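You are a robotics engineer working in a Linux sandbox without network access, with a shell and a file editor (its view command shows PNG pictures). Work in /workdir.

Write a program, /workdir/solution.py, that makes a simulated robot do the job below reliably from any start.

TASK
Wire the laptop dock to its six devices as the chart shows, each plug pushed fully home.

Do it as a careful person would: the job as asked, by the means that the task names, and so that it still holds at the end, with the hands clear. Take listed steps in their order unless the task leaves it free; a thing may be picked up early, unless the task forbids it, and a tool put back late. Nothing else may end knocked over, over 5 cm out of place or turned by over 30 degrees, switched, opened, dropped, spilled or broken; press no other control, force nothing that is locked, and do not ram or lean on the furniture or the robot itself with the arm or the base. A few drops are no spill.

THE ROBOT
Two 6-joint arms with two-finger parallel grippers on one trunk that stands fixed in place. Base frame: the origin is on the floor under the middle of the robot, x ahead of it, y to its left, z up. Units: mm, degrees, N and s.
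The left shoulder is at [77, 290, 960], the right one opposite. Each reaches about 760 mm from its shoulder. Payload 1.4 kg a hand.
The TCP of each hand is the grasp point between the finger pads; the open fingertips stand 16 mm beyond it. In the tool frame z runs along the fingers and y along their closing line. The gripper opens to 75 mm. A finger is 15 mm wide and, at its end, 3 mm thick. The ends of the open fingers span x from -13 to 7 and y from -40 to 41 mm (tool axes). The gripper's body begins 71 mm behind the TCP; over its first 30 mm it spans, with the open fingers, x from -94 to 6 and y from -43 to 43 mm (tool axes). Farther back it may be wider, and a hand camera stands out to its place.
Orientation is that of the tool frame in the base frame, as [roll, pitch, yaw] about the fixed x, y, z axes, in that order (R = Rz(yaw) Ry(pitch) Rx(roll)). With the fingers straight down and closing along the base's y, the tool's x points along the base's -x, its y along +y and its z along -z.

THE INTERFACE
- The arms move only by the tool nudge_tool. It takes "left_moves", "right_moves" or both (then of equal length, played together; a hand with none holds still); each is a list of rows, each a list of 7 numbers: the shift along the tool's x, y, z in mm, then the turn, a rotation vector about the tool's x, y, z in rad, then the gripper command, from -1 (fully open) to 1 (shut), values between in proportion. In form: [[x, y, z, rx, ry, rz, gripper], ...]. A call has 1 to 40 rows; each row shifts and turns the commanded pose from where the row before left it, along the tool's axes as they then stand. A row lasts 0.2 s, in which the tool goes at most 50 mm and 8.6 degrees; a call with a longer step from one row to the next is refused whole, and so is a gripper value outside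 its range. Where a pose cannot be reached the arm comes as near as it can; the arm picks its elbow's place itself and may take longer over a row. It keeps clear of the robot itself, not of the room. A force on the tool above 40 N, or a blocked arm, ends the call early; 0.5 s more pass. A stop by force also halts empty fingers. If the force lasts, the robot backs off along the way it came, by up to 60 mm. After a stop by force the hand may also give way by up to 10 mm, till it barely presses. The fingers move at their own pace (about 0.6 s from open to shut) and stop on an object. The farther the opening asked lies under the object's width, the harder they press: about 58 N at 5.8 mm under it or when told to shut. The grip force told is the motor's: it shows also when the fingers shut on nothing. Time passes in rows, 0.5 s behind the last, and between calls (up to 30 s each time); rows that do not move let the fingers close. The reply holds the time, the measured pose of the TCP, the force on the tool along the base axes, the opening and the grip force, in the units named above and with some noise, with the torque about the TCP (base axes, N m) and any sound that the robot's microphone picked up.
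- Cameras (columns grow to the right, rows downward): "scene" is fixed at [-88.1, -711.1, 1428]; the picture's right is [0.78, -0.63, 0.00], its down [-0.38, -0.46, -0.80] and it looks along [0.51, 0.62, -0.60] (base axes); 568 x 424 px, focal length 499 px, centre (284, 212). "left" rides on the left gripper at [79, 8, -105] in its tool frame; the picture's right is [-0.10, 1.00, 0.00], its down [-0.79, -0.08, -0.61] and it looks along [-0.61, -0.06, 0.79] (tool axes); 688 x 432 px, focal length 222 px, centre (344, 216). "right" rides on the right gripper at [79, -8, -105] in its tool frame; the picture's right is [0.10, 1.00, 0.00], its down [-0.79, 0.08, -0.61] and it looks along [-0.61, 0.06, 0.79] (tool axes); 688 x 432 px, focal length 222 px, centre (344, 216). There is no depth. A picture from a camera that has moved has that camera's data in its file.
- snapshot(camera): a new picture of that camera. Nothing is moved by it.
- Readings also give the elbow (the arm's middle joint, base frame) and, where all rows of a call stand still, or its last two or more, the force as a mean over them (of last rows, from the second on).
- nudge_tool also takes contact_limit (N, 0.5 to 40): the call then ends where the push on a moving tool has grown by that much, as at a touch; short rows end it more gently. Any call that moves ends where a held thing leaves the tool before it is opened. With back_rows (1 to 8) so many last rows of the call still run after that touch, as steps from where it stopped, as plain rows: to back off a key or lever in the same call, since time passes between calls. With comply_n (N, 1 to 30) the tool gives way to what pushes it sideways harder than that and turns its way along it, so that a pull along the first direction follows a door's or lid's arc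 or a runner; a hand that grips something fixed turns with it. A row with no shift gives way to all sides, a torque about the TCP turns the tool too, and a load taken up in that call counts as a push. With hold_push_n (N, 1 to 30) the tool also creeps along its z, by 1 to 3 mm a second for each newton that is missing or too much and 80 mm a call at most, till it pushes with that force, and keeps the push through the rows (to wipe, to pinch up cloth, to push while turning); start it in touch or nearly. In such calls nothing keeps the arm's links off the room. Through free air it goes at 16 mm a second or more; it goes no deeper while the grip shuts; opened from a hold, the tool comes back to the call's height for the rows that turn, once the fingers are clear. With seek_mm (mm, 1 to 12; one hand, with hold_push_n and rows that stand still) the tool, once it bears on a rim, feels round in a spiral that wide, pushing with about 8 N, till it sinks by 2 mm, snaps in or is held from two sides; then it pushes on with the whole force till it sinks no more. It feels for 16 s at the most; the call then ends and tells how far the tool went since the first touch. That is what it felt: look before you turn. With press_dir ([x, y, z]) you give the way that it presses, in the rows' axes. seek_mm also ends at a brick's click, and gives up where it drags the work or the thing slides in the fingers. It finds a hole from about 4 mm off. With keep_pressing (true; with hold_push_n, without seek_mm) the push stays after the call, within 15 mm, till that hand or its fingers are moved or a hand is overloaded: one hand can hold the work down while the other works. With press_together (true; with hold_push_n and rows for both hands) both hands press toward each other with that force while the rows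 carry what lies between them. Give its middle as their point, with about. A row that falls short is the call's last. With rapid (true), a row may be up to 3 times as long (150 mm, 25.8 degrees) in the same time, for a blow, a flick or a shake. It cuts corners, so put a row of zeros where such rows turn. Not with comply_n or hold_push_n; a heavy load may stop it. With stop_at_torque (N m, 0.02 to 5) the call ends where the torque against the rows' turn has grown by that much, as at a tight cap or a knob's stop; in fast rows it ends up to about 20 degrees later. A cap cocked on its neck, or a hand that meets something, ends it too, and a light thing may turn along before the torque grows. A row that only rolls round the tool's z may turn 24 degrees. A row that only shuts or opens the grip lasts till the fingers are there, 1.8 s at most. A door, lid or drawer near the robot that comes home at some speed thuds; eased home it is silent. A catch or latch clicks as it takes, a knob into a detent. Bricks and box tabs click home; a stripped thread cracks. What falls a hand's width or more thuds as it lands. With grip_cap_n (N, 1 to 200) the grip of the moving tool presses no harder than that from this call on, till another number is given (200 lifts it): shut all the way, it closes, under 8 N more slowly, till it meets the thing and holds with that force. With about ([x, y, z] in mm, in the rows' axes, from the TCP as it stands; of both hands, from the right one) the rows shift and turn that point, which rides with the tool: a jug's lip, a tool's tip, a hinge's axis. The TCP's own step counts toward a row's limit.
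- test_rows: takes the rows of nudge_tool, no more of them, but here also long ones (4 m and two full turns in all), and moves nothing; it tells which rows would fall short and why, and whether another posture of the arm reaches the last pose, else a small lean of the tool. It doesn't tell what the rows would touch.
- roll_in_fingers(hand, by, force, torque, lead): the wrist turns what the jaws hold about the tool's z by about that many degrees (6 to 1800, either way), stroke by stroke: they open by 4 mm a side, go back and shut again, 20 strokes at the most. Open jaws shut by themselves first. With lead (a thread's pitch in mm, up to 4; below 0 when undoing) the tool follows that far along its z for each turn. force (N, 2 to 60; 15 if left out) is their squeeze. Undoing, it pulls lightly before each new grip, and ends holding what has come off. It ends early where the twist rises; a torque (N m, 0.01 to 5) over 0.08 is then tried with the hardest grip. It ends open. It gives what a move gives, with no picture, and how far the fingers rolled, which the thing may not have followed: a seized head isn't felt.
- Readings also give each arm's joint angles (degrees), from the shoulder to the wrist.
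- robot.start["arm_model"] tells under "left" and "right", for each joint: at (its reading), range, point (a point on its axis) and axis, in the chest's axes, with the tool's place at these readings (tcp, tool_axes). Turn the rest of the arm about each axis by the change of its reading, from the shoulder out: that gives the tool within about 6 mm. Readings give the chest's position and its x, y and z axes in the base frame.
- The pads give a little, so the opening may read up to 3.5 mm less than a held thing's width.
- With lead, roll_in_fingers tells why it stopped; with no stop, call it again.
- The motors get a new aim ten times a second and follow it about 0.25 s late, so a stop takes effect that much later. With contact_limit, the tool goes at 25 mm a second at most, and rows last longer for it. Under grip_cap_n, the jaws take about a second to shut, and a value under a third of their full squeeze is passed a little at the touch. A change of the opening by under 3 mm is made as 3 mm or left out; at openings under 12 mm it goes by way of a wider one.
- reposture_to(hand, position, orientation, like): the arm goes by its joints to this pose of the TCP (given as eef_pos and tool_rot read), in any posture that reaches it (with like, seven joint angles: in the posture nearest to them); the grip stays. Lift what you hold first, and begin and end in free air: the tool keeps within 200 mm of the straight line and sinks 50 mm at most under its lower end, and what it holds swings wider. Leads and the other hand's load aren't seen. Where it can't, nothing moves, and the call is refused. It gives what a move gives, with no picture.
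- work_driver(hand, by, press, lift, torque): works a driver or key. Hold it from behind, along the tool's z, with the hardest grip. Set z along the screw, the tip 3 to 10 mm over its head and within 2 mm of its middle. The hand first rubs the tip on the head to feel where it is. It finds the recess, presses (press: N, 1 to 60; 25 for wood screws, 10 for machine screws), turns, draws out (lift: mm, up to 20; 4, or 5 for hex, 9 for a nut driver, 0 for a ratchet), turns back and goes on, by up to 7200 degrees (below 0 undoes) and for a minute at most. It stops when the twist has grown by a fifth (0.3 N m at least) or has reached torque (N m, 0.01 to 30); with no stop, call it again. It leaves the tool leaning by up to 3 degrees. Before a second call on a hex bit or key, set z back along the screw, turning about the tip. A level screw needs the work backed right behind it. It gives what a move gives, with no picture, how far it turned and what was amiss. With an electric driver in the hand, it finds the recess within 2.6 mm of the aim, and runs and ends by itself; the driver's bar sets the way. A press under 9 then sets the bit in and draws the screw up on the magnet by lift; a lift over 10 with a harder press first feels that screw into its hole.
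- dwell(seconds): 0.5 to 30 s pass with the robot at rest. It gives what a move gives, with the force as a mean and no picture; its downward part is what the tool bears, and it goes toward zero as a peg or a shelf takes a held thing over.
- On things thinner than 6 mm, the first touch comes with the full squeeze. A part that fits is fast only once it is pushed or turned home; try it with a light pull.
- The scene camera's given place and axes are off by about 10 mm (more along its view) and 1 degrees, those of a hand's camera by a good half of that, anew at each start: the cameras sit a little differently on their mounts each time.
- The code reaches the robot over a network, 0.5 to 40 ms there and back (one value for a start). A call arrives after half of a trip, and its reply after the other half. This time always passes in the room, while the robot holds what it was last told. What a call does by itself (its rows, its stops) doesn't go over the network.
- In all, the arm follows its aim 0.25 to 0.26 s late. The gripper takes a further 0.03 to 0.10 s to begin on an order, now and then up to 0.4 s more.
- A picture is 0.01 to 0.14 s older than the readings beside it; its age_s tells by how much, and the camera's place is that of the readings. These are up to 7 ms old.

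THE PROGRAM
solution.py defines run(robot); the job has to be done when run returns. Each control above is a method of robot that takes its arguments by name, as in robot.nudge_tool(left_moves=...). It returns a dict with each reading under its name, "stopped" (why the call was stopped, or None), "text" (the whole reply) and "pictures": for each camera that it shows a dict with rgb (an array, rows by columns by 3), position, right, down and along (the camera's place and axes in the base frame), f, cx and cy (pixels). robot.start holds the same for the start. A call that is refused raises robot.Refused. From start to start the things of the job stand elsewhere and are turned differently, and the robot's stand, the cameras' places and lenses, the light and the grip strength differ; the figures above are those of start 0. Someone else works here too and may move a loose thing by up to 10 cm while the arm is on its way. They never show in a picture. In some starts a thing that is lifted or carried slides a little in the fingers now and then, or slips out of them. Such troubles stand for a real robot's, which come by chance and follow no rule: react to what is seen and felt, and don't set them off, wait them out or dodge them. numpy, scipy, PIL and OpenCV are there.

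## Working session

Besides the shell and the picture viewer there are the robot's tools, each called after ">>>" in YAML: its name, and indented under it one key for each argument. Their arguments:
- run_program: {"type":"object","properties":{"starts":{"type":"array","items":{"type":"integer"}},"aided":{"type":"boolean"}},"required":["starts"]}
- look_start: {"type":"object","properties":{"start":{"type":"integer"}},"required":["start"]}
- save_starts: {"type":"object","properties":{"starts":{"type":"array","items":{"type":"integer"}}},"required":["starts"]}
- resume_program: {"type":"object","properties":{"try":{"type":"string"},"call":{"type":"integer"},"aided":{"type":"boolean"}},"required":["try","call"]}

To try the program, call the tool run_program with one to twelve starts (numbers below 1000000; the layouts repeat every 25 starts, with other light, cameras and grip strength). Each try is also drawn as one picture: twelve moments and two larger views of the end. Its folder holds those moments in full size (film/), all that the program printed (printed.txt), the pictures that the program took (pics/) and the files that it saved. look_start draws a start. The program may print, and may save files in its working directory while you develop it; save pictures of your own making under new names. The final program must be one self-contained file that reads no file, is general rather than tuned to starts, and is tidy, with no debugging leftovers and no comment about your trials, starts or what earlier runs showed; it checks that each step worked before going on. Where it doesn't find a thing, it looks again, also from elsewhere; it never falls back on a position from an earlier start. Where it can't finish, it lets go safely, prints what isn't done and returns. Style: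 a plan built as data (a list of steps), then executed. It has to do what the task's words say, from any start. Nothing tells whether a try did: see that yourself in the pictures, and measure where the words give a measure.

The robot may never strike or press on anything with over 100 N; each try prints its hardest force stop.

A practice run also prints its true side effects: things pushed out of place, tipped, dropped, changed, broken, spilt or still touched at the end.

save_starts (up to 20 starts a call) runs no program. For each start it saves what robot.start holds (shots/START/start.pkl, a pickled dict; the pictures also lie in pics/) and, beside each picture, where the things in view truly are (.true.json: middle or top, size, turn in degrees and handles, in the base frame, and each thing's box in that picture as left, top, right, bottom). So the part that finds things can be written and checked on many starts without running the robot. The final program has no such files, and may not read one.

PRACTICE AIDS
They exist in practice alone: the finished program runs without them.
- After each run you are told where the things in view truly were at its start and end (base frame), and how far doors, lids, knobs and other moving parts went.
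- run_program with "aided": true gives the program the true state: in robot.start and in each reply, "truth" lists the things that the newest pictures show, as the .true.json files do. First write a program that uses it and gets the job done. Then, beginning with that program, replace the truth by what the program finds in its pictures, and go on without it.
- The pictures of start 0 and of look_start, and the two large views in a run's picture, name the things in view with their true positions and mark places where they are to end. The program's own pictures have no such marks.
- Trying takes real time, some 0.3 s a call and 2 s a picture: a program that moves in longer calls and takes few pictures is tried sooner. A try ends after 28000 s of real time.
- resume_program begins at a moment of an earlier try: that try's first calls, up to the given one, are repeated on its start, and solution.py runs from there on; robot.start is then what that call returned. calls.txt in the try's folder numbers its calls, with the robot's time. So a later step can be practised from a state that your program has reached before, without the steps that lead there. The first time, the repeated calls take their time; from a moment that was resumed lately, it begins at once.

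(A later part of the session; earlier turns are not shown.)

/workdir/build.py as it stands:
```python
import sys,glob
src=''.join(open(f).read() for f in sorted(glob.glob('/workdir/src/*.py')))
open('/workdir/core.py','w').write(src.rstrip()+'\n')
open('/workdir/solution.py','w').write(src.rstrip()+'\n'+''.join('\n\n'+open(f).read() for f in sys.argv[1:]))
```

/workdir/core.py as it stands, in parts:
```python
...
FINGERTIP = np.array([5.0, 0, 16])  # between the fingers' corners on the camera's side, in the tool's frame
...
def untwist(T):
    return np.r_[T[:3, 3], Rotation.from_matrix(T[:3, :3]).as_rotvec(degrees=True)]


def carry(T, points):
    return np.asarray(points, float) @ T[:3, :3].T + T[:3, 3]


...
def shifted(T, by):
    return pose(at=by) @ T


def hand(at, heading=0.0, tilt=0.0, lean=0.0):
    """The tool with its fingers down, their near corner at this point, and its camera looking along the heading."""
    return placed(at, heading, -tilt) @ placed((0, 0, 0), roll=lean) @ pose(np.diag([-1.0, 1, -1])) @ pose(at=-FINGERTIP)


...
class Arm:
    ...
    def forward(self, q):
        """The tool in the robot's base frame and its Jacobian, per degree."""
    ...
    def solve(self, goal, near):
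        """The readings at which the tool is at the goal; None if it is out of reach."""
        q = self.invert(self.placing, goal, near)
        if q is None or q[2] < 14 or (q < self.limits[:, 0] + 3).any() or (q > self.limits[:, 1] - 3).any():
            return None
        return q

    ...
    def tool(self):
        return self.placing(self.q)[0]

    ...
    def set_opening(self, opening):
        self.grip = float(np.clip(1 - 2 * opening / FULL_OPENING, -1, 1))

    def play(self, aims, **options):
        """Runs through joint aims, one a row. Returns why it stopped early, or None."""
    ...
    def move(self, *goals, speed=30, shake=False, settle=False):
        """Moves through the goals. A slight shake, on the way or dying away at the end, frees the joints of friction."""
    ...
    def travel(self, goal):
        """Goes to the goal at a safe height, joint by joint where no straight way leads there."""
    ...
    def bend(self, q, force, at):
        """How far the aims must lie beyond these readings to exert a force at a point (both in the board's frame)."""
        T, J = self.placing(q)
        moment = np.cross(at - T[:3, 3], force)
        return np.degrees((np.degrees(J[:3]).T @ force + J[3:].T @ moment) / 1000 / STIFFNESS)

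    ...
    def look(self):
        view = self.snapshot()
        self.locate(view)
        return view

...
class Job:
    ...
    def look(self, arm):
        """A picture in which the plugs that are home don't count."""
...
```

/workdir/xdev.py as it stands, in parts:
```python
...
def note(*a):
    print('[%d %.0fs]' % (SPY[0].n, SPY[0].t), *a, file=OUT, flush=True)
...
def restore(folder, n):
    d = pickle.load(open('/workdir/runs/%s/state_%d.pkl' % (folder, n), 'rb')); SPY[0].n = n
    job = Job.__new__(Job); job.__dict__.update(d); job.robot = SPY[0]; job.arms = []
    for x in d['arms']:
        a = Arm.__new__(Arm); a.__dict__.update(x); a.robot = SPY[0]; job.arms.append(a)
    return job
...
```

```bash
cd /workdir; wc runs/011_start2/log.txt; cut -c1-200 runs/011_start2/log.txt | head -120
```

```text
  414  7850 41336 runs/011_start2/log.txt
[23 34s] survey ['0.94', '0.95', '0.98', '0.96']
[23 34s] plan blue>dock white>dock green>dock black>dock yellow>router yellow>dock red>screen red>dock blue>backup drive white>card reader green>speaker black>power supply
[23 34s] === STEP blue dock
[26 40s] survey ['0.93']
[26 40s] connect blue dock (-47.4 63.5 4.4 | r0.0 p0.0 y-86.0) left (-22.0 0.0 -4.4 | r0.0 p-30.0 y0.0)
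[28 44s] sight blue (-46.2 53.1 3.8 | r-0.1 p-0.0 y-89.0) share 0.97/71 d [10.5  0.5 -0.6 -0.1 -0.  -3. ] board 0.77/89 [ 0.1  0.6 -0.  -0.2  0.2 -0.2] open 35.9 TRUE [-52.   55.3   4. ] y-89.0 t90
[30 47s] sight blue (-46.3 51.6 3.1 | r0.1 p-0.7 y-89.1) share 0.95/69 d [ 1.5 -0.2 -0.7  0.2 -0.6 -0.1] board 0.79/90 [-1.1  1.   1.3 -0.3  0.  -0.1] open 22.0 TRUE [-52.   55.3   4. ] y-89.0 t90
[31 50s] down [-1.5  1.2 -0.4] [2.  0.3 1.4]
[32 50s] sight blue (-44.5 50.3 2.9 | r0.3 p-2.1 y-90.1) share 0.93/68 d [ 1.4  1.8 -0.2  0.2 -1.5 -1. ] board 0.75/68 [-0.8  0.5  1.6 -0.2  0.   0.1] open 22.0 TRUE [-50.   54.2   4. ] y-90.0 t90
[33 52s] shut -0.80
[35 56s] front blue (-23.9 22.4 31.9 | r0.1 p-0.2 y-0.2) None board 0.93/320 [ 0.7  0.7  0.7 -0.   0.2 -0.1] open 15.0 TRUE [-40.  16.  32.] y-1.0 t91
[38 60s] offer [ 3.6 -0.2 -0.6] [-1.9 -0.2  0.7]
[39 64s] push 15 [-1.3  1.3 -1.   0.5 -0.3  0.2] [-3.2  2.6  2.1] None False
[40 68s]    ! ['heard: snap']
[40 68s] push 23 [ 2.7  1.5 -1.2  0.  -1.1  0.2] [-4.6  2.6 -1.2] None True
[43 70s] home blue (-0.3 22.5 29.5 | r0.0 p0.0 y0.0) None board 0.94/362 [-1.2  1.   0.3  0.1 -0.  -0.1] open 23.9 TRUE [-15.   15.3  31. ] y0.0 t92
[43 70s] === STEP white dock
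[46 77s] survey ['0.96']
[46 77s] connect white dock (-52.3 -14.9 3.9 | r0.0 p0.0 y82.0) right (-21.0 0.0 -3.9 | r0.0 p-30.0 y0.0)
[48 81s] sight white (-52.1 -10.5 4.5 | r-0.3 p0.5 y82.9) share 0.93/57 d [ 4.4  0.5  0.6 -0.3  0.5  0.9] board 0.90/122 [-0.5  1.1  0.8 -0.1 -0.1  0. ] open 31.9 TRUE [-61.  -22.5   4. ] y84.0 t90
[50 84s] sight white (-52.5 -10.9 4.6 | r-0.6 p1.6 y84.5) share 0.92/57 d [-0.5  0.3  0.1 -0.3  1.2  1.6] board 0.81/122 [ 0.7  0.7  0.7 -0.2 -0.   0.1] open 18.1 TRUE [-61.  -22.5   4. ] y84.0 t90
[51 86s] down [ 0.7 -2.5  7.1] [ 0.1 -0.4  2.5]
[53 88s] sight white (-52.8 -11.1 4.7 | r-0.6 p2.1 y85.7) share 0.97/47 d [-0.2  0.3  0.1 -0.1  0.5  1.2] board 0.81/122 [ 0.6  0.5  0.8 -0.1  0.1 -0. ] open 18.1 TRUE [-61.  -22.5   4. ] y85.0 t90
[54 90s] down [ 1.8 -3.1  7.1] [0.3 0.2 4.6]
[56 92s] sight white (-53.8 -12.1 5.0 | r-0.8 p2.0 y86.2) share 1.00/47 d [-1.1  0.9  0.3 -0.1 -0.1  0.4] board 0.85/124 [-0.4 -0.   0.1 -0.1 -0.1  0.2] open 18.1 TRUE [-62.  -22.5   4. ] y86.0 t90
[57 94s] down [ 1.9 -2.5  2.1] [2.  1.5 0.4]
[58 94s] sight white (-53.4 -12.3 5.1 | r-0.8 p2.6 y86.4) share 1.00/43 d [-0.2 -0.4  0.1 -0.1  0.5  0.3] board 0.80/116 [-0.2 -0.8  0.4 -0.  -0.   0.2] open 18.1 TRUE [-61.  -22.5   4. ] y86.0 t90
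[59 95s] shut -0.20
[61 100s] front white (-21.6 -20.5 35.3 | r0.1 p-0.3 y-0.3) None board 0.94/323 [-1.1  0.4 -0.1 -0.  -0.   0.2] open 11.6 TRUE [-36.1 -26.1  36. ] y0.0 t91
[64 104s] offer [-1.   0.5 -0.2] [-4.1 -2.1 -0.6]
[65 107s]    ! ['heard: snap']
[65 107s] push 15 [-1.5 -0.3 -0.5  0.   0.2 -0.1] [-0.   0.9  0.6] None True
[68 109s] home white (-0.3 -22.5 29.5 | r0.0 p0.0 y0.0) None board 0.93/339 [ 1.2  0.8 -0.5 -0.   0.2  0.1] open 19.6 TRUE [-16.2 -28.6  31. ] y0.0 t89
[68 109s] === STEP green dock
[70 111s] survey ['0.97']
[70 111s] connect green dock (-181.9 -11.1 5.0 | r0.0 p0.0 y90.0) right (-21.5 0.0 -5.0 | r0.0 p-30.0 y0.0)
[72 116s] sight green (-182.5 -11.4 5.1 | r-0.1 p0.1 y89.3) share 0.84/54 d [-0.2  0.6  0.1 -0.1  0.1 -0.7] board 0.89/112 [ 0.2 -0.7 -0.4 -0.1  0.   0.2] open 30.0 
[74 118s] sight green (-183.1 -11.0 5.4 | r-0.1 p0.1 y89.1) share 0.65/41 d [ 0.3  0.6  0.3  0.  -0.  -0.2] board 0.88/70 [ 0.3  0.3  1.  -0.2  0.2 -0.1] open 16.0 
[75 121s] down [ 0.  -1.   1.8] [-0.4 -1.6  6.1]
[76 121s] sight green (-183.4 -10.9 5.6 | r0.0 p-0.1 y89.1) share 0.72/35 d [ 0.1  0.3  0.2  0.1 -0.2 -0.1] board 0.77/53 [ 0.3  0.1  1.  -0.1  0.2 -0. ] open 16.1 
[77 122s] shut -1.10
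[79 126s] front green (-28.4 -109.6 35.3 | r0.4 p-0.7 y-0.0) None board 0.94/275 [-1.3  0.3  0.1  0.  -0.3  0. ] open 8.9 
[82 131s] offer [ 2.8 -1.  -2.3] [ 0.5  0.6 -0.1]
[83 132s] offer [ 2.1 -0.6 -3.1] [-1.1 -0.3 -1.7]
[84 134s] offer [ 1.1  0.4 -2.5] [-1.1 -1.  -1. ]
[85 136s] offer [ 1.5 -1.5 -0.7] [-1.3  0.1 -1.3]
[86 139s] offer [ 1.4 -0.2  0.6] [-0.1 -0.  -0.9]
[87 142s] push 15 [-11.4  -2.2   0.4  -0.3   1.8   0.3] [-1.5  0.   1.6] None False
[88 144s]    ! ['stops so far: 1', 'stopped in row 11 (right hand): the arm was blocked; the commanded pose is now the measured one']
[88 144s] push 23 [-25.4  -6.8  -3.8  -0.6   5.3   0.5] [-2.1 -0.2  0.2] stopped in row 11 (right hand): the arm was blocked; the commanded pose is now the measured one False
[89 147s]    ! ['heard: snap', 'stops so far: 2', 'stopped in row 12 (right hand): the arm was blocked; the commanded pose is now the measured one']
[89 147s] push 32 [ 1.6 -2.9 -2.6  1.2 -0.4  0.3] [-1.1 -0.8 -4.5] stopped in row 12 (right hand): the arm was blocked; the commanded pose is now the measured one True
[92 149s] home green (-0.3 -112.5 29.5 | r0.0 p0.0 y0.0) None board 0.91/291 [ 1.1  0.2  0.   0.  -0.1 -0.1] open 18.1 TRUE [ -16.5 -119.7   31. ] y1.0 t91
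[92 149s] === STEP black dock
[94 152s] survey ['0.96']
[105 165s] survey ['0.98', '0.95', '0.92', '0.95']
[105 165s] connect black dock (-205.1 27.9 5.5 | r0.0 p0.0 y-88.0) left (-25.0 0.0 -5.5 | r0.0 p-30.0 y0.0)
[107 171s] sight black (-205.3 27.9 4.8 | r0.1 p-0.5 y-91.8) share 0.74/54 d [ 0.  -0.1 -0.7  0.1 -0.5 -3.8] board 0.92/97 [-0.5 -0.3 -0.6 -0.2  0.  -0.1] open 31.0 TRUE [-211.5   37.4    5. ] y267.0 
[109 173s] sight black (-206.4 26.4 4.9 | r-0.2 p-0.6 y-93.4) share 0.55/40 d [ 1.6 -1.1  0.1 -0.4 -0.1 -1.7] board 0.82/53 [ 0.2  0.1 -0.3 -0.3  0.2  0.1] open 16.9 TRUE [-211.5   37.4    5. ] y267.0
[110 176s] down [-2.1  1.2  2.3] [-0.3  1.2  8. ]
[114 180s] sight black (-206.8 25.2 4.8 | r-0.6 p-0.4 y-93.2) share 0.57/41 d [ 1.1 -0.3 -0.1 -0.4  0.1  0.3] board 0.81/48 [-0.3  0.4  0.3 -0.2 -0.1  0.1] open 17.1 TRUE [-211.5   37.4    5. ] y267.0
[115 182s] down [-2.4  0.6  2.2] [-1.1  2.2  6.2]
[116 182s] sight black (-206.8 25.2 4.5 | r-1.1 p-1.5 y-94.2) share 0.72/53 d [ 0.   0.  -0.3 -0.5 -1.  -1.1] board 0.75/41 [-0.2  0.2  0.5 -0.1 -0.2  0.1] open 17.3 TRUE [-211.5   37.4    5. ] y267.0
[117 183s] shut -0.90
[119 188s] front black (-26.6 114.3 31.1 | r-0.0 p-0.3 y-0.3) None board 0.91/256 [ 1.3 -0.2  0.   0.1  0.2 -0. ] open 10.1 TRUE [-41.6 109.   35. ] y0.0 t92
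[122 193s] offer [ 1.1  1.9 -1.1] [-2.1  1.   0.3]
[123 195s] offer [ 0.7  0.5 -0.5] [-3.5  1.4  0.1]
[124 198s] push 15 [-7.1  2.6 -0.5  0.7  1.1 -0.4] [-3.2  1.1  1.7] None False
[125 202s] push 23 [-7.   2.7 -0.9  0.8  0.9 -0.6] [-1.7 -1.4  0.2] None False
[126 205s]    ! ['stops so far: 3', 'stopped in row 12 (left hand): the arm was blocked; the commanded pose is now the measured one']
[126 205s] push 32 [-18.2   7.8  -0.1   1.    3.9  -0.8] [-3.5  2.2  0.6] stopped in row 12 (left hand): the arm was blocked; the commanded pose is now the measured one False
[130 210s] offer [ 4.5  1.1 -5.3] [-5.4  2.2 -0.9]
[131 212s] offer [ 4.5  0.9 -5.1] [-6.2  2.6 -1.3]
[132 214s] offer [ 4.5  0.2 -4.6] [-2.4  1.4 -1.7]
[133 217s] offer [ 4.5  1.  -5.1] [-3.2  1.2 -0.2]
[134 219s] offer [ 4.1 -0.  -4.6] [-2.2  0.3 -1.9]
[135 222s] offer [ 4.9  0.8 -4. ] [ 2.3 -1.4 -3.9]
[136 225s] push 15 [-1.2  1.5 -5.1  1.2 -0.5 -0.2] [-3.6  0.3  0.9] None False
[137 228s]    ! ['heard: snap', 'stops so far: 4', 'stopped in row 11 (left hand): the arm was blocked; the commanded pose is now the measured one']
[137 228s] push 23 [ 2.   2.  -5.3  0.5 -0.8 -0.5] [-1.2  1.  -5.7] stopped in row 11 (left hand): the arm was blocked; the commanded pose is now the measured one True
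[140 230s] home black (-0.3 112.5 29.5 | r0.0 p0.0 y0.0) None board 0.93/295 [-1.1  0.6 -0.1  0.1  0.  -0. ] open 19.0 TRUE [-13.7 106.3  31. ] y-1.0 t91
[140 230s] === STEP yellow router
[143 236s] survey ['0.96']
[143 236s] connect yellow router (-113.2 -46.2 5.9 | r0.0 p0.0 y90.0) None
[143 236s] aside right (-18.5 0.0 -5.9 | r0.0 p-5.0 y0.0) (-140.0 -22.2 5.9 | r0.0 p0.0 y30.0)
[145 241s] sight yellow (-114.0 -45.4 5.9 | r-0.0 p-0.0 y86.6) share 0.83/60 d [ 0.8  0.8  0.  -0.  -0.  -3.4] board 0.90/98 [-0.6 -0.3  0.2  0.1  0.1  0.1] open 34.0 TRUE [-121.9  -54.9    6. ] y87.0
[147 243s] sight yellow (-114.4 -45.2 5.9 | r0.0 p0.0 y87.5) share 0.75/37 d [ 0.2  0.4 -0.   0.   0.1  0.9] board 0.89/89 [-0.3  0.2  0.2  0.   0.1 -0. ] open 19.9 TRUE [-121.9  -54.9    6. ] y87.0 t
[148 246s] down [ -2.9 -11.6  12.2] [-1.5 -0.6  7.1]
[150 248s] sight yellow (-114.5 -45.0 5.5 | r0.4 p-0.0 y90.0) share 0.83/42 d [ 0.2  0.2 -0.4  0.3 -0.   2.5] board 0.90/90 [-0.4  0.1 -0.5  0.  -0.  -0. ] open 19.9 TRUE [-121.9  -54.9    6. ] y87.0 
[151 251s] down [-4.  -9.6 11.6] [-0.4  0.9  7.1]
[153 253s] sight yellow (-114.4 -44.7 5.2 | r0.7 p0.0 y88.1) share 0.85/44 d [ 0.3 -0.1 -0.3  0.3  0.  -1.9] board 0.90/93 [-0.2  0.2 -0.2  0.   0.  -0. ] open 19.9 TRUE [-121.9  -54.9    6. ] y87.0 t
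[154 255s] down [-0.2 -8.9 11.5] [ 0.1 -0.2  7.6]
[155 255s] sight yellow (-114.2 -44.7 5.0 | r0.9 p0.2 y87.8) share 0.79/41 d [ 0.  -0.3 -0.2  0.2  0.2 -0.3] board 0.86/89 [ 0.1 -0.2  0.9  0.   0.1  0.1] open 20.1 TRUE [-121.9  -54.9    6. ] y87.0 t
[156 256s] shut -13.60
[157 257s] stuck the fingers didn't close on the yellow plug alone
[157 257s] === STEP yellow dock
[159 261s] survey ['0.93']
[159 261s] connect yellow dock (-131.0 -432.6 5.9 | r0.0 p0.0 y-92.0) right (-22.0 0.0 -5.9 | r0.0 p-30.0 y0.0)
[161 266s] sight yellow (-130.8 -435.6 5.8 | r0.0 p0.8 y-90.8) share 0.97/71 d [ 3.   0.3 -0.1  0.   0.8  1.2] board 0.83/45 [-0.2 -0.9  0.4 -0.1  0.  -0.2] open 34.0 TRUE [-149.6 -432.4    6. ] y267.
[163 268s] sight yellow (-132.1 -437.4 6.1 | r0.6 p0.7 y-91.8) share 0.98/65 d [ 1.9 -1.2  0.4  0.6 -0.1 -0.9] board 0.00/0 [-0.  -0.5  0.3 -0.   0.  -0.1] open 19.9 TRUE [-149.6 -432.4    6. ] y267.0
[164 271s] down [ 1.9  8.1 13.4] [-3.9  1.3  7.4]
[166 273s] sight yellow (-131.6 -438.1 6.0 | r1.1 p0.1 y-91.7) share 0.99/66 d [ 0.7  0.5 -0.2  0.6 -0.6  0.1] board 0.00/0 [-0.  -0.5  0.3 -0.   0.  -0.1] open 19.9 TRUE [-149.6 -432.4    6. ] y267.0
[167 276s] down [ 2.1  6.7 13.4] [-1.8  1.1  7.8]
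[169 278s] sight yellow (-132.1 -438.0 6.3 | r0.7 p0.5 y-91.8) share 0.90/59 d [-0.1 -0.5  0.4 -0.4  0.4 -0.1] board 0.00/0 [-0.  -0.5  0.3 -0.   0.  -0.1] open 19.9 TRUE [-150.6 -432.3    6. ] y267.0
[170 280s] down [ 2.2  7.5 13.3] [-0.6  2.1  8.9]
[171 280s] sight yellow (-132.5 -437.7 5.8 | r0.5 p0.6 y-92.1) share 0.83/44 d [-0.2 -0.4 -0.5 -0.3  0.1 -0.3] board 0.00/0 [-0.  -0.5  0.3 -0.   0.  -0.1] open 20.1 TRUE [-150.6 -432.3    6. ] y267.0
[172 282s] shut -13.60
[173 282s] stuck the fingers didn't close on the yellow plug alone
[173 282s] === STEP red screen
[175 287s] survey ['0.96']
[175 287s] connect red screen (-122.0 8.8 5.3 | r0.0 p0.0 y-86.0) None
[175 287s] aside right (-6.5 0.0 -5.3 | r0.0 p-5.0 y180.0) (-80.0 8.8 5.3 | r0.0 p0.0 y-45.0)
[177 291s] sight red (-122.7 8.0 5.2 | r-0.1 p-0.2 y-87.1) share 0.99/86 d [ 0.8 -0.7 -0.1 -0.1 -0.2 -1.1] board 0.87/90 [-0.5  0.5  0.8 -0.1  0.1  0. ] open 40.1 TRUE [-129.1   13.3    5. ] y-87.0 t9
[179 294s] sight red (-122.8 8.2 5.2 | r-0.4 p0.2 y-86.3) share 0.87/60 d [-0.2 -0.2 -0.1 -0.3  0.4  0.8] board 0.86/80 [-0.3  0.3 -0.6 -0.  -0.   0.1] open 27.0 TRUE [-129.1   13.3    5. ] y-87.0 t90
[180 297s] down [ 1.7  9.5 11.2] [-3.1 -1.6  6.9]
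[182 299s] sight red (-123.0 8.2 5.3 | r-0.7 p0.8 y-86.6) share 0.88/60 d [ 0.  -0.1  0.1 -0.3  0.5 -0.2] board 0.85/83 [-0.1  0.2 -0.6 -0.1 -0.1 -0. ] open 27.0 TRUE [-129.1   13.3    5. ] y-87.0 t90
[183 301s] down [ 1.7  8.1 11.4] [-0.3 -0.1  5.2]
[185 303s] sight red (-122.8 7.8 5.2 | r-1.1 p1.3 y-86.8) share 0.91/62 d [ 0.4  0.2 -0.1 -0.4  0.5 -0.2] board 0.85/81 [-0.1 -0.2 -0.4 -0.  -0.   0.1] open 27.0 TRUE [-129.1   13.3    5. ] y-87.0 t90
[186 306s] down [ 2.6  6.3 11.3] [0.4 1.2 6.1]
[187 306s] sight red (-122.5 7.6 5.2 | r-1.3 p1.8 y-86.0) share 0.94/62 d [ 0.2  0.3  0.  -0.2  0.5  0.8] board 0.87/81 [-0.2 -0.6  0.1 -0.  -0.   0.2] open 27.2 TRUE [-129.1   13.3    5. ] y-87.0 t90
```

View /workdir/runs/011_start2/film.png

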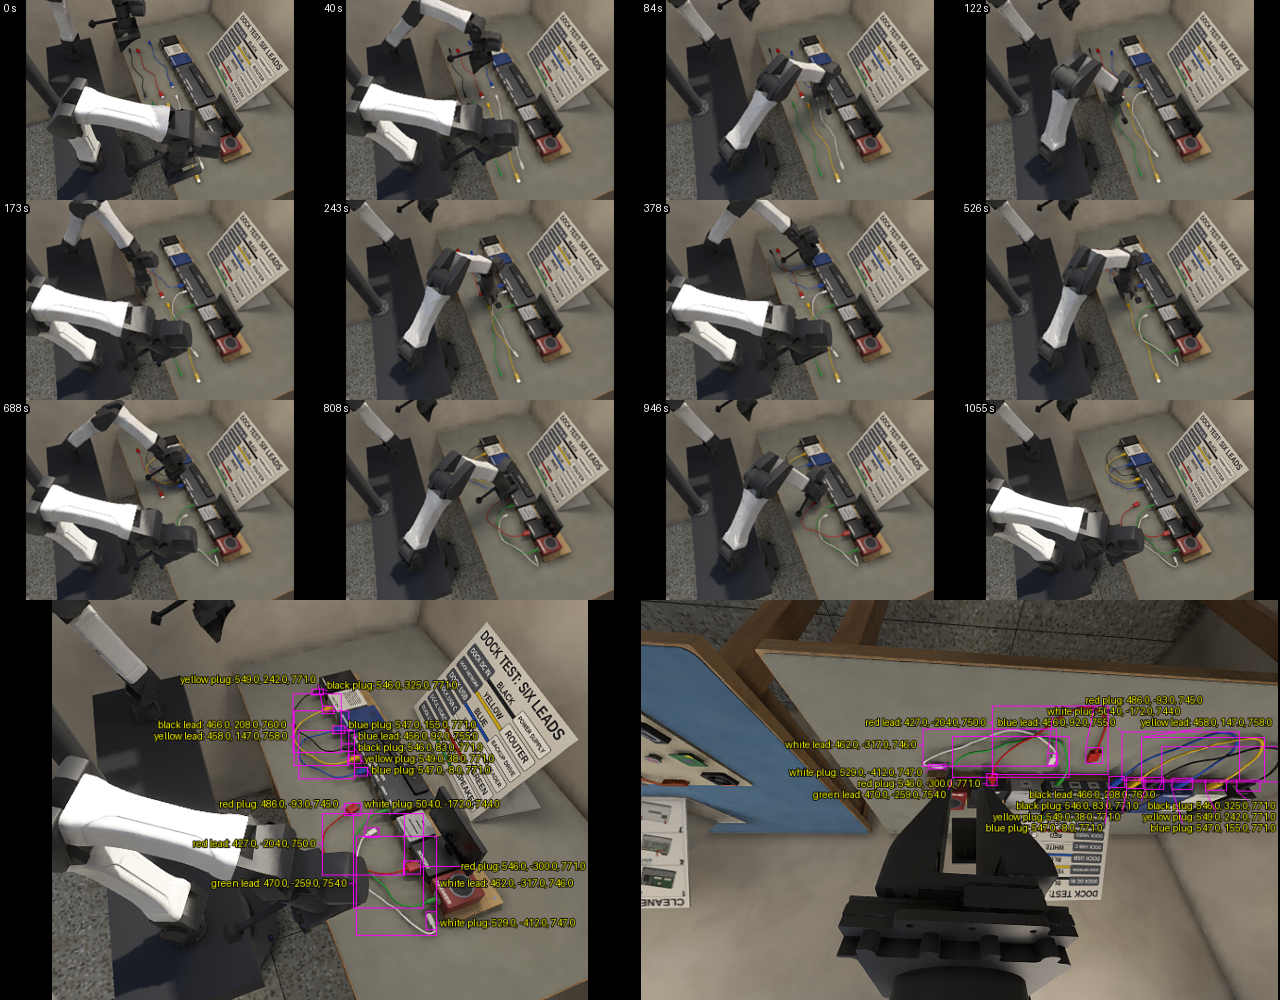

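```bash
cd /workdir; tail -n +121 runs/011_start2/log.txt | grep -v ' sight ' | cut -c1-170 | sed 's/stopped in row.*measured one/BLOCKED/'
```

```text
[188 307s] shut -20.60
[189 308s] stuck the fingers didn't close on the red plug alone
[189 308s] === STEP red dock
[192 314s] survey ['0.92']
[192 314s] connect red dock (-142.8 396.4 5.3 | r0.0 p0.0 y94.0) None
[192 314s] aside left (-19.5 0.0 -5.3 | r0.0 p-5.0 y0.0) (-180.0 228.4 5.3 | r0.0 p0.0 y90.0)
[197 324s] down [-4.1 -7.3 12. ] [-0.6  0.4 10.6]
[200 328s] down [-3.3 -5.  11.8] [-1.3 -0.5 10.2]
[203 333s] down [-0.9 -4.5 11.5] [-3.9 -0.4  9.6]
[205 334s] shut -20.60
[206 335s] stuck the fingers didn't close on the red plug alone
[206 335s] === STEP blue backup drive
[208 339s] survey ['0.94']
[208 339s] connect blue backup drive (-70.6 348.7 4.4 | r0.0 p0.0 y84.0) left (-22.0 0.0 -4.4 | r0.0 p-30.0 y0.0)
[213 348s] down [ 2.5 -6.6  8.5] [-2.6 -1.   5. ]
[216 353s] down [ 1.3 -6.7  8.8] [-1.5  0.6  4.4]
[219 357s] down [ 0.4 -3.8  1.9] [-1.1 -0.1  0.9]
[221 358s] shut -0.60
[223 362s] front blue (-20.0 186.8 34.7 | r1.2 p-1.4 y0.1) None board 0.87/222 [ 0.7  0.5  0.  -0.   0.1 -0.4] open 15.0 TRUE [-33.8 180.9  35. ] y0.0 t92
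[226 366s] offer [4.2 1.7 0.6] [-3.2  1.   0. ]
[227 368s] offer [4.7 1.3 0.3] [-3.2  1.   0.3]
[228 369s] offer [4.4 0.1 0.2] [-1.8  0.5  0.5]
[229 372s] push 15 [-0.7  0.9  0.3  0.5 -0.3 -0.4] [-4.7  0.3 -2.3] None False
[230 375s]    ! ['stops so far: 5', 'BLOCKED']
[230 375s] push 23 [-0.   0.9  0.4  0.2 -0.  -0.5] [ 1.8  0.6 -3.5] BLOCKED False
[231 378s]    ! ['heard: snap', 'stops so far: 6', 'BLOCKED']
[231 378s] push 32 [ 2.8  1.   0.4 -0.4 -0.2 -0.3] [-3.6  0.5 -4.3] BLOCKED True
[234 380s] home blue (-0.3 184.8 29.5 | r0.0 p0.0 y0.0) None board 0.93/248 [-0.6  0.8  0.   0.  -0.1 -0.2] open 23.9 TRUE [-10.8 178.3  32. ] y-1.0 t87
[234 380s] === STEP white card reader
[237 385s] survey ['0.94']
[237 385s] connect white card reader (-90.8 -342.1 3.9 | r0.0 p0.0 y-78.0) right (-21.0 0.0 -3.9 | r0.0 p-30.0 y0.0)
[242 394s] down [3.4 4.6 7.5] [-1.1  0.1  4.6]
[245 398s] down [1.9 3.7 3.2] [-2.3  0.2  1.5]
[250 405s] down [2.6 3.4 7.4] [-3.5 -0.3  2.6]
[252 406s] shut -11.80
[253 407s] stuck the fingers didn't close on the white plug alone
[253 407s] === STEP green speaker
[255 410s] survey ['0.72']
[255 410s] connect green speaker (-184.3 -399.2 5.0 | r0.0 p0.0 y-112.0) right (-21.5 0.0 -5.0 | r0.0 p-30.0 y0.0)
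[256 416s]    ! ['heard: pop, thud', 'stops so far: 6']
[260 421s] down [-1.8  3.6  2.2] [-1.1  1.2  2.8]
[265 428s] down [-1.5  4.7  2.2] [1.1 0.2 4.1]
[267 429s] shut -0.70
[269 434s] front green (-25.5 -362.0 37.8 | r-0.7 p-1.1 y-0.3) None board 0.92/128 [ 1.5  0.4 -0.4 -0.   0.3 -0.1] open 8.9 
[272 438s] offer [ 3.  -1.5  1.8] [-1.9  0.6 -0.2]
[273 440s] offer [ 3.   0.1 -0.6] [ 0.2 -0.9 -0.5]
[274 443s] push 15 [-3.3 -0.4 -2.3  0.1  0.5  0.3] [-0.7  0.1 -2.6] None False
[275 447s] push 23 [-1.2 -2.2 -2.2 -0.2 -0.1  0.4] [-0.7 -0.  -3.4] None False
[276 450s]    ! ['heard: snap', 'stops so far: 7', 'BLOCKED']
[276 450s] push 32 [ 2.3  0.2 -2.1 -0.6 -0.5  1. ] [-0.6  1.6 -6.4] BLOCKED True
[279 452s] home green (-0.3 -354.0 29.5 | r0.0 p0.0 y0.0) None board 0.93/160 [ 1.1  1.   0.3 -0.1  0.4 -0. ] open 18.1 TRUE [ -16.5 -119.7   31. ] y1.0 t90
[279 452s] === STEP black power supply
[282 457s] survey ['0.91']
[291 470s] survey ['0.93', '0.93', '0.98', '0.95']
[291 470s] connect black power supply (-189.2 407.0 5.5 | r0.0 p0.0 y100.0) left (-25.0 0.0 -5.5 | r0.0 p-30.0 y0.0)
[297 482s] down [ 1.3 -0.4  1.9] [-3.   0.3  3.8]
[299 483s] shut -0.90
[301 487s] front black (-21.0 359.1 35.5 | r0.6 p-1.0 y0.2) None board 0.81/92 [-0.5 -0.2 -0.2  0.1 -0.  -0. ] open 10.1 TRUE [-29.4 352.8  37. ] y0.0 t92
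[304 492s] offer [ 0.7  3.4 -1.2] [-1.7 -0.4  1.4]
[305 494s] offer [ 0.9  2.5 -1. ] [-1.1  1.  -0.1]
[306 496s] offer [ 1.5  0.  -0.5] [-0.  -0.2 -1. ]
[307 499s] push 15 [-2.6 -0.5 -1.3  0.3  0.5 -0.4] [-5.4 -0.6 -1.6] None False
[308 503s]    ! ['heard: snap', 'stops so far: 7']
[308 503s] push 23 [ 1.5  0.7 -1.3  0.2 -0.5 -0.4] [ 0.   0.4 -0.7] None True
[311 505s] home black (-0.3 355.0 29.5 | r0.0 p0.0 y0.0) None board 0.87/120 [0.3 0.2 0.4 0.  0.1 0.1] open 19.0 TRUE [ -7.5 348.3  31. ] y-1.0 t90
[320 518s] survey ['0.92', '0.94', '0.98', '0.94']
[320 518s] plan yellow>router yellow>dock red>screen red>dock white>card reader
[320 518s] === STEP yellow router
[322 522s] survey ['0.94']
[322 522s] connect yellow router (-112.5 -46.2 5.9 | r0.0 p0.0 y88.0) None
[322 522s] aside right (-18.5 0.0 -5.9 | r0.0 p-5.0 y0.0) (-140.0 -22.2 5.9 | r0.0 p0.0 y30.0)
[327 531s] down [2.8 1.4 1.3] [ 0.  -0.4  2.2]
[329 532s] shut -0.50
[335 541s] survey ['0.93']
[335 541s] connect yellow router (-145.2 -20.6 5.9 | r0.0 p0.0 y54.0) left (-26.0 0.0 -5.9 | r0.0 p-21.0 y0.0)
[343 555s] down [ 3.7 -3.1  1.3] [-2.9  1.8  2.3]
[345 556s] shut -0.50
[347 561s] front yellow (-26.3 271.7 34.0 | r0.6 p-0.8 y-0.2) None board 0.89/129 [ 0.9  0.2 -0.   0.   0.1 -0.2] open 13.1 TRUE [-33.6 265.9  36. ] y0.0 t91
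[350 566s] offer [3.2 0.1 0.8] [ 0.3 -0.  -2. ]
[351 569s] push 15 [-2.  -0.1 -0.8  0.2 -0.5 -0.3] [-1.6 -0.6 -6. ] None False
[352 571s]    ! ['stops so far: 8', 'BLOCKED']
[352 571s] push 23 [-1.5 -0.1 -1.1  0.2 -0.3 -0.4] [ 0.1 -0.1 -4.9] BLOCKED False
[353 574s]    ! ['stops so far: 9', 'BLOCKED']
[353 574s] push 32 [-1.2 -0.5 -0.7  0.1  0.3 -0.5] [-5.9  0.5 -4.2] BLOCKED False
[357 580s] offer [11.7 -0.5 -3.2] [-0.8 -0.3 -5.6]
[358 582s] offer [11.7 -0.2 -3.3] [ 1.5 -0.1 -3.9]
[359 584s] offer [11.8 -0.3 -3.1] [ 0.4  0.5 -5.3]
[360 587s] offer [11.7 -0.1 -2.9] [ 4.  -0.4 -5.2]
[361 589s] offer [11.6 -0.3 -2.9] [ 5.1 -0.4 -5.5]
[362 592s] offer [11.7 -0.6 -2.8] [ 1.7 -0.4 -5.9]
[363 595s] push 15 [-0.8 -0.7 -3.2  0.1  0.  -0.3] [-2.9 -0.3 -2.3] None False
[364 598s]    ! ['stops so far: 10', 'BLOCKED']
[364 598s] push 23 [-1.4  1.2 -3.2  0.3  0.2 -0.1] [-2.7 -0.5 -4.4] BLOCKED False
[365 600s]    ! ['stops so far: 11', 'BLOCKED']
[365 600s] push 32 [ 0.7  1.6 -3.1  0.2 -0.1 -0. ] [-3.7 -0.5 -4.2] BLOCKED False
[369 606s] offer [13.   0.1  1.2] [ 1.4  0.1 -4.3]
[370 608s] offer [13.  -0.1  1.2] [-3.1  0.7 -3.3]
[371 610s] offer [13.  -0.2  1. ] [-0.2  0.4 -3. ]
[372 612s] offer [13.  -0.3  0.9] [-1.2  0.3 -1.3]
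[373 614s] offer [13.1 -0.2  1. ] [ 1.  -0.4  0.4]
[374 616s] offer [13.  -0.5  1.2] [ 0.2  0.2 -1.9]
[375 619s] push 15 [ 0.7  0.2  1.3  0.2 -0.3 -0.2] [-1.1  0.3 -4.8] None False
[376 622s]    ! ['stops so far: 12', 'BLOCKED']
[376 622s] push 23 [ 0.6  2.4  1.1  0.3 -0.1  0.1] [-1.4  0.2 -3.5] BLOCKED False
[377 625s]    ! ['heard: snap', 'stops so far: 13', 'BLOCKED']
[377 625s] push 32 [ 3.2  1.7  1.1  0.2 -0.5  0. ] [-2.9  1.1 -3.8] BLOCKED True
[380 627s] home yellow (-0.3 272.0 29.5 | r0.0 p0.0 y0.0) None board 0.89/147 [-0.3  0.3  1.  -0.  -0.1 -0. ] open 22.0 TRUE [ -6.6 265.2  31. ] y-1.0 t89
[380 627s] === STEP yellow dock
[383 633s] survey ['0.94']
[383 633s] connect yellow dock (-177.9 -26.8 5.9 | r0.0 p0.0 y-96.0) left (-22.0 0.0 -5.9 | r0.0 p-30.0 y0.0)
[389 646s] down [0.9 2.3 1.7] [-0.1  0.9  2.5]
[391 647s] shut -0.70
[393 652s] front yellow (-29.1 62.7 35.4 | r0.2 p0.1 y-0.8) None board 0.84/186 [ 1.1 -0.   0.7  0.1  0.3 -0.3] open 13.1 TRUE [-41.  57.  38.] y-1.0 t91
[396 656s] offer [ 1.1 -1.8  1.1] [-3.2  1.1 -0.5]
[397 658s] offer [ 1.2 -0.6  0.8] [-2.4 -0.2 -0.3]
[398 661s] push 15 [-10.9  -0.7   1.9   0.8   1.8  -0.7] [-2.4  0.2 -0.1] None False
[399 665s] push 23 [-10.7  -0.5   1.8   0.9   1.9  -0.8] [-3.6 -0.1 -0.6] None False
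[400 668s]    ! ['stops so far: 14', 'BLOCKED']
[400 668s] push 32 [-28.8   9.7   2.2   1.7   6.6  -0.6] [-5.5  2.6 -0.9] BLOCKED F
[404 675s] offer [ 1.4 -6.3 -6.1] [-6.5  1.1  0. ]
[405 677s] offer [ 1.5 -6.7 -8.6] [-3.6 -0.9  1. ]
[406 680s] offer [ 1.6 -6.3 -8.8] [-2.8 -1.3 -0.6]
[407 684s] offer [ 1.5 -5.3 -8. ] [ 0.1 -2.3 -1.1]
[408 688s] offer [ 1.6 -3.  -7.2] [ 0.  -2.7 -0.9]
[409 692s] offer [ 3.8  0.4 -5.2] [ 3.2 -2.7 -1.8]
[410 694s] push 15 [-0.9 -0.9 -5.5  0.4 -0.2 -0.6] [-1.4  0.9  0. ] None False
[411 697s]    ! ['heard: snap', 'stops so far: 15', 'BLOCKED']
[411 697s] push 23 [ 0.3  0.2 -5.9 -0.4  0.4 -0.6] [-0.5  1.1 -4.3] BLOCKED True
[414 699s] home yellow (-0.3 67.5 29.5 | r0.0 p0.0 y0.0) None board 0.92/232 [-0.9  0.2 -0.2  0.2 -0.1 -0.1] open 22.0 TRUE [-11.8  61.3  31. ] y-1.0 t91
[414 699s] === STEP red screen
[417 706s] survey ['0.93']
[417 706s] connect red screen (-122.0 9.1 5.3 | r0.0 p0.0 y-86.0) None
[417 706s] aside right (-6.5 0.0 -5.3 | r0.0 p-5.0 y180.0) (-80.0 9.1 5.3 | r0.0 p0.0 y-45.0)
[422 716s] down [ 7.4 -0.1 -0.1] [ 0.  -0.2  3. ]
[424 717s] shut -0.50
[430 728s] survey ['0.93']
[430 728s] connect red screen (-88.5 -4.4 5.3 | r0.0 p0.0 y-62.0) right (-24.0 0.0 -5.3 | r0.0 p-30.0 y0.0)
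[435 737s] down [4.9 0.5 0.6] [2.8 2.9 4.9]
[437 739s] shut -0.30
[439 743s] front red (-22.1 -271.2 27.3 | r0.5 p0.7 y0.5) None board 0.89/141 [-0.8 -0.1 -0.6  0.1 -0.3 -0. ] open 20.3 TRUE [ -48.6 -277.9   29. ] y0.0 t89
[442 749s] offer [ 4.  -1.5 -6. ] [ 0.4 -0.5 -0.4]
[443 750s] offer [ 4.1 -1.2 -6.8] [ 1.7 -0.7 -1.3]
[444 753s] offer [ 3.9 -0.6 -4.7] [ 0.6  0.  -1. ]
[445 755s] offer [ 3.3 -0.1 -1.8] [ 0.1  0.1 -0.8]
[446 758s] offer [3.2 0.8 0. ] [ 0.8  1.1 -1. ]
[447 760s] push 15 [-0.7 -0.9 -1.3  0.4  0.3  0.6] [-4.3  1.5  2.2] None False
[448 764s]    ! ['heard: snap', 'stops so far: 15']
[448 764s] push 23 [ 3.5 -1.3 -1.6  0.6 -0.4  0.3] [-1.6  0.5  1.9] None True
[451 767s] home red (-0.3 -269.7 29.5 | r0.0 p0.0 y0.0) None board 0.89/162 [-0.7  0.6  0.3 -0.  -0.1 -0. ] open 28.1 TRUE [ -23.5 -276.5   31. ] y0.0 t90
[451 767s] === STEP red dock
[454 772s] survey ['0.88']
[454 772s] connect red dock (-166.6 39.1 5.3 | r0.0 p0.0 y102.0) right (-24.0 0.0 -5.3 | r0.0 p-30.0 y0.0)
[460 786s] down [-1.6 -0.5  1.2] [-2.4 -2.2  5.5]
[462 787s] shut -0.50
[464 792s] front red (-26.5 -68.5 29.0 | r-0.2 p-0.1 y0.6) None board 0.85/151 [-0.7  0.1  1.2  0.1 -0.1  0.2] open 19.9 TRUE [-47.3 -73.9  31. ] y1.0 t91
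[467 797s] offer [ 4.   2.1 -1.8] [-1.4 -0.7  0.1]
[468 798s] offer [ 0.2 -1.4 -5.4] [ 1.9  1.1 -2.1]
[469 800s] offer [ 0.4 -0.9 -4.2] [-0.9 -0.9  0.1]
[470 803s] offer [ 1.5 -1.  -1.6] [-0.7 -0.4 -0.7]
[471 805s] offer [ 2.  -0.   0.5] [ 0.2 -0.2 -0.3]
[472 808s] push 15 [-5.4 -1.1  1.3 -0.3  0.5  0.4] [-0.5  1.1 -0.2] None False
[473 812s] push 23 [-5.1 -1.5  1.3 -0.2  0.9  0.4] [-4.3  0.   1. ] None False
[474 815s]    ! ['stops so far: 16', 'BLOCKED']
[474 815s] push 32 [-15.8  -7.8   4.5  -0.4   3.4   0. ] [-4.2 -3.   0.8] BLOCKED 
[478 822s] offer [ 4.5 14.6 -8.1] [-4.7 -1.   0.4]
[479 825s] offer [  4.6  14.1 -10. ] [-2.1 -0.5 -1.2]
[480 829s] offer [ 4.4 10.2 -7.9] [-0.6  1.4  0. ]
[481 833s] offer [ 4.5  7.8 -7.6] [-0.5  1.7 -1.8]
[482 837s] offer [ 5.   4.  -2.3] [-1.1 -0.2 -1.4]
[483 840s] offer [ 5.1  2.4 -1.5] [-1.1 -0.  -0.9]
[484 843s] push 15 [-4.8  5.1 -5.6 -0.9  1.2  1.1] [-3.9 -1.9  1.3] None False
[485 846s]    ! ['stops so far: 17', 'BLOCKED']
[485 846s] push 23 [-19.9  -1.3  -9.9  -2.2   4.5   1.1] [-4.3 -2.3  0.7] BLOCKED 
[486 849s]    ! ['stops so far: 18', 'BLOCKED']
[486 849s] push 32 [-18.2  -2.7  -6.3  -1.6   4.    1.2] [-3.5 -1.7 -0.3] BLOCKED 
[490 856s] offer [ 4.3 15.1 -1.4] [-1.1  0.7  0.4]
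[491 859s] offer [ 4.  12.4 -6.9] [-2.6  0.6 -0.6]
[492 862s] offer [ 4.3  9.2 -5.1] [-1.2  0.1 -1.8]
[493 865s] offer [ 4.4  7.5 -3.4] [-1.6  0.7 -1.5]
[494 869s] offer [ 4.5  5.  -0.2] [-1.9  0.6 -0.8]
[495 872s] offer [4.7 2.5 0.2] [-1.7  0.8 -1.2]
[496 875s] push 15 [-5.4  3.7  0.1 -0.8  0.6  0.8] [-5.1 -2.6  1.6] None False
[497 878s]    ! ['stops so far: 19', 'BLOCKED']
[497 878s] push 23 [-22.3  -3.3  -4.6  -1.9   4.7   1.4] [-4.2 -2.8  0.1] BLOCKED 
[498 880s]    ! ['stops so far: 20', 'BLOCKED']
[498 880s] push 32 [-20.9  -5.5  -1.1  -1.5   4.4   1.8] [-2.9 -0.4  0.8] BLOCKED 
[504 889s] stuck the red plug didn't go into the dock
[504 889s] === STEP white card reader
[506 891s] survey ['0.95']
[506 891s] connect white card reader (-43.9 -138.9 3.9 | r0.0 p0.0 y10.0) right (-21.0 0.0 -3.9 | r0.0 p-30.0 y0.0)
[511 900s] down [31.2 12.1 19.9] [-5.6 -1.9 10.2]
[514 906s] down [32.  11.6 20.3] [-6.6 -2.3 12.2]
[517 912s] down [20.2  5.7  6.5] [-3.1 -0.7  6.2]
[519 913s] shut -11.80
[520 914s] stuck the fingers didn't close on the white plug alone
[529 926s] survey ['0.96', '0.92', '0.90', '0.89']
[529 926s] plan red>dock white>card reader
[529 926s] === STEP red dock
[532 932s] survey ['0.93']
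[532 932s] connect red dock (-62.7 -42.1 5.3 | r0.0 p0.0 y28.0) right (-24.0 0.0 -5.3 | r0.0 p-30.0 y0.0)
[537 941s] down [21.1 -2.2 10. ] [-0.9 -1.6  1.5]
[540 946s] down [14.3 -1.6  0. ] [-0.9 -0.4  4. ]
[542 947s] shut -0.50
[544 950s] front red (-12.8 -61.8 40.4 | r1.0 p-3.4 y-0.3) None board 0.79/186 [-0.5 -0.1  0.4  0.2 -0.2  0.1] open 20.1 TRUE [-32.2 -68.3  41. ] y0.0 t93
[547 954s] offer [2.7 4.4 1.2] [-5.2 -0.4  0.9]
[548 956s] offer [2.7 4.4 0.3] [-1.7  0.8  1.3]
[549 959s] offer [ 2.8  2.9 -1. ] [-2.   0.5  0.3]
[550 961s] offer [ 3.1  0.2 -1. ] [-0.9  1.8 -0.6]
[551 963s] offer [ 3.1  0.2 -1.1] [-0.7  1.3 -1.6]
[552 965s] offer [ 3.   0.1 -1.2] [-3.9 -0.6 -2. ]
[553 968s] push 15 [-3.7 -0.1 -1.   0.5  0.2  0.6] [-3.7 -1.5 -0.8] None False
[554 972s] push 23 [-3.3 -0.4 -1.1  0.4  0.   0.2] [-4.3 -2.4 -1.1] None False
[555 974s]    ! ['stops so far: 21', 'BLOCKED']
[555 974s] push 32 [-3.8 -0.8 -1.1  1.3  0.4  0.2] [-3.7 -0.4 -4.2] stopped in row 12 (right hand): the arm was blocked (hand on something outside); the commanded pose is
[559 980s] offer [-2.  -4.5 -0.5] [-1.9 -0.1 -1.5]
[560 982s] offer [ 2.4 -1.1  5.6] [1.4 0.7 0.6]
[561 985s] push 15 [-5.9 -4.2  6.9 -1.   0.8  0. ] [ 2.3  1.9 -2.6] None False
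[562 989s] push 23 [-5.7 -4.7  7.5 -1.   0.8  0.2] [-1.7  0.4 -1.6] None False
[563 992s]    ! ['stops so far: 22', 'BLOCKED']
[563 992s] push 32 [-14.  -11.5  15.1  -1.2   2.8   0.1] [-4.1 -1.6 -0.2] BLOCKED 
[567 999s] offer [ 3.1  0.9 -1.2] [-3.6 -1.5  0.8]
[568 1000s] offer [ 3.1  1.2 -1.2] [-0.4 -0.6 -0.6]
[569 1002s] offer [ 3.1  0.9 -1.7] [-1.4  0.  -0.3]
[570 1004s] offer [ 3.3  0.6 -1.2] [-0.1  1.4 -0.1]
[571 1005s] offer [ 3.3  0.5 -1.4] [-1.9 -0.9  0.3]
[572 1007s] offer [ 3.2  0.  -0.8] [-0.5 -0.4 -0.7]
[573 1010s] push 15 [-6.5  0.5 -1.  -0.2  1.3  0.8] [-4.5 -1.8  1.4] None False
[574 1014s] push 23 [-6.2  0.4 -1.2 -0.3  1.2  0.8] [-8.7 -3.4  0.8] None False
[575 1017s]    ! ['stops so far: 23', 'BLOCKED']
[575 1017s] push 32 [-24.6  -7.9  -1.3  -1.5   5.4   1.8] [-5.2 -0.7  0.1] BLOCKED
[581 1025s] stuck the red plug didn't go into the dock
[581 1025s] === STEP white card reader
[583 1027s] survey ['0.96']
[583 1027s] connect white card reader (-43.7 -139.2 3.9 | r0.0 p0.0 y12.0) right (-21.0 0.0 -3.9 | r0.0 p-30.0 y0.0)
[588 1035s] down [15.   2.   6.5] [-4.6 -2.   6.6]
[593 1043s] down [14.1  3.7  6.5] [-2.7 -0.5  5. ]
[598 1050s] down [16.   2.7  6.6] [-1.6  0.4  3.1]
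[600 1051s] shut -11.80
[601 1052s] stuck the fingers didn't close on the white plug alone
[602 1055s] end
```

```bash
cd /workdir; sed -n 86,92p runs/011_start2/calls.txt | cut -c1-400; python3 -c "
import pickle
t=pickle.load(open('runs/011_start2/trace.pkl','rb'))
print(type(t),len(t))
x=t[88] if isinstance(t,list) else t
print(type(x)); print(str(x)[:1500])
"; ls runs/011_start2 | head -30; du -sh runs/011_start2; df -h . | tail -1
```

```text
86 138.6 s nudge_tool
87 141.5 s nudge_tool
88 144.1 s nudge_tool
89 146.9 s nudge_tool
90 148.1 s nudge_tool
91 149.4 s nudge_tool
92 149.4 s snapshot
calls.txt
film
film.png
log.pkl
log.txt
pics
printed.txt
solution.py
state_140.pkl
state_157.pkl
state_173.pkl
state_189.pkl
state_206.pkl
state_23.pkl
state_234.pkl
state_253.pkl
state_279.pkl
state_320.pkl
state_380.pkl
state_414.pkl
state_43.pkl
state_451.pkl
state_504.pkl
state_529.pkl
state_581.pkl
state_68.pkl
state_92.pkl
131M	runs/011_start2
/dev/vda        252G  2.1G   80G   3% /Traceback (most recent call last):
  File "<string>", line 3, in <module>
    t=pickle.load(open('runs/011_start2/trace.pkl','rb'))
                  ~~~~^^^^^^^^^^^^^^^^^^^^^^^^^^^^^^^^^^
FileNotFoundError: [Errno 2] No such file or directory: 'runs/011_start2/trace.pkl'
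```

```bash
cd /workdir; cat > e9.py <<'E'
def experiment(robot):
    job = restore('011_start2', 23); A = job.arms[0]
    front = hand((-3, 90, 26), 0, 30)
    A.set_opening(0); A.travel(shifted(front, (-15, 0, 0))); A.look()
    def back(tag):
        A.move(shifted(front, (-15, 0, 0)), speed=8, settle=True)
        note('   back', untwist(inv(shifted(front, (-15, 0, 0))) @ A.tool), 'aim-q', A.aim - A.q)
        A.bias += A.solve(shifted(front, (-15, 0, 0)), A.q) - A.q
        A.move(shifted(front, (-15, 0, 0)), speed=8, settle=True)
        note('   back2', untwist(inv(shifted(front, (-15, 0, 0))) @ A.tool), 'aim-q', A.aim - A.q)
    for prof in ([5, 10, 15, 18, 18, 18, 18, 18], [5, 10, 15, 21, 21, 21, 21, 21, 21], [5, 10, 15, 20, 24, 24, 24, 24, 24, 24], [5, 10, 15, 18, 25, 32, 25, 18, 12, 6, 1], [5, 10, 15, 18, 25, 32, 32, 32, 32, 25, 18, 12, 6, 1]):
        A.move(shifted(front, (6, 0, 0)), speed=3, shake=True)
        q = A.q.copy(); at = carry(A.tool, FINGERTIP); b = A.bend(q, np.array([1, 0, -0.05]), at); T0 = A.tool
        off = untwist(inv(A.forward(q)[0]) @ A.forward(q + max(prof) * b)[0])
        st = A.play([q + A.bias + f * b for f in prof])
        note(prof, 'cmd off %.0f mm %.0f deg' % (norm(off[:3]), norm(off[3:])), 'joint', b * max(prof), 'force', A.force, 'moved', A.tool[:3, 3] - T0[:3, 3], 'dq', A.q - q, st)
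        if not st and prof[-1] > 2: A.play([q + A.bias + f * b for f in (15, 10, 5, 1)])
        else:
            A.play([A.aim] * 3); note('   still', A.force, A.tool[:3, 3] - T0[:3, 3], 'dq', A.q - q)
        back('')
E
python3 build.py xdev.py e9.py
```

```text
(no output)
```

>>> resume_program:
  try: "011_start2"
  call: 23

```text
start 2: the program ran to its end; ended at 91 s after 27 calls; force stops 0; side effects: none; picture: runs/012_start2/film.png
truly, at the start (base frame, mm): black lead middle [358.0, 194.0, 743.0]; black plug middle [366.0, 381.0, 745.0], turned -3.0 degrees; black plug middle [350.0, 9.0, 745.0], turned 177.0 degrees; yellow lead middle [433.0, -270.0, 743.0]; yellow plug middle [442.0, -81.0, 746.0], turned -3.0 degrees; yellow plug middle [424.0, -459.0, 746.0], turned 177.0 degrees; blue lead middle [507.0, 218.0, 743.0]; blue plug middle [504.0, 405.0, 744.0], turned 1.0 degrees; blue plug middle [509.0, 31.0, 744.0], turned -179.0 degrees; white lead middle [483.0, -233.0, 743.0]; white plug middle [502.0, -47.0, 744.0], turned -6.0 degrees; white plug middle [465.0, -419.0, 744.0], turned 174.0 degrees; red lead middle [423.0, 173.0, 743.0]; red plug middle [413.0, 358.0, 745.0], turned 3.0 degrees; red plug middle [433.0, -13.0, 745.0], turned -177.0 degrees; green lead middle [370.0, -236.0, 743.0]
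truly, at the end (base frame, mm): black lead middle [358.0, 194.0, 743.0]; black plug middle [366.0, 381.0, 745.0], turned -3.0 degrees; yellow lead middle [433.0, -270.0, 743.0]; yellow plug middle [442.0, -81.0, 746.0], turned -3.0 degrees; yellow plug middle [424.0, -459.0, 746.0], turned 177.0 degrees; blue lead middle [507.0, 218.0, 743.0]; blue plug middle [509.0, 31.0, 744.0], turned -179.0 degrees; white lead middle [483.0, -233.0, 743.0]; white plug middle [502.0, -47.0, 744.0], turned -6.0 degrees; white plug middle [465.0, -419.0, 744.0], turned 174.0 degrees; red lead middle [423.0, 173.0, 743.0]; red plug middle [413.0, 358.0, 745.0], turned 3.0 degrees; red plug middle [433.0, -13.0, 745.0], turned -177.0 degrees; green lead middle [370.0, -236.0, 743.0]; green plug middle [373.0, -47.0, 745.0], turned -1.0 degrees; green plug middle [366.0, -426.0, 745.0], turned 179.0 degrees
```

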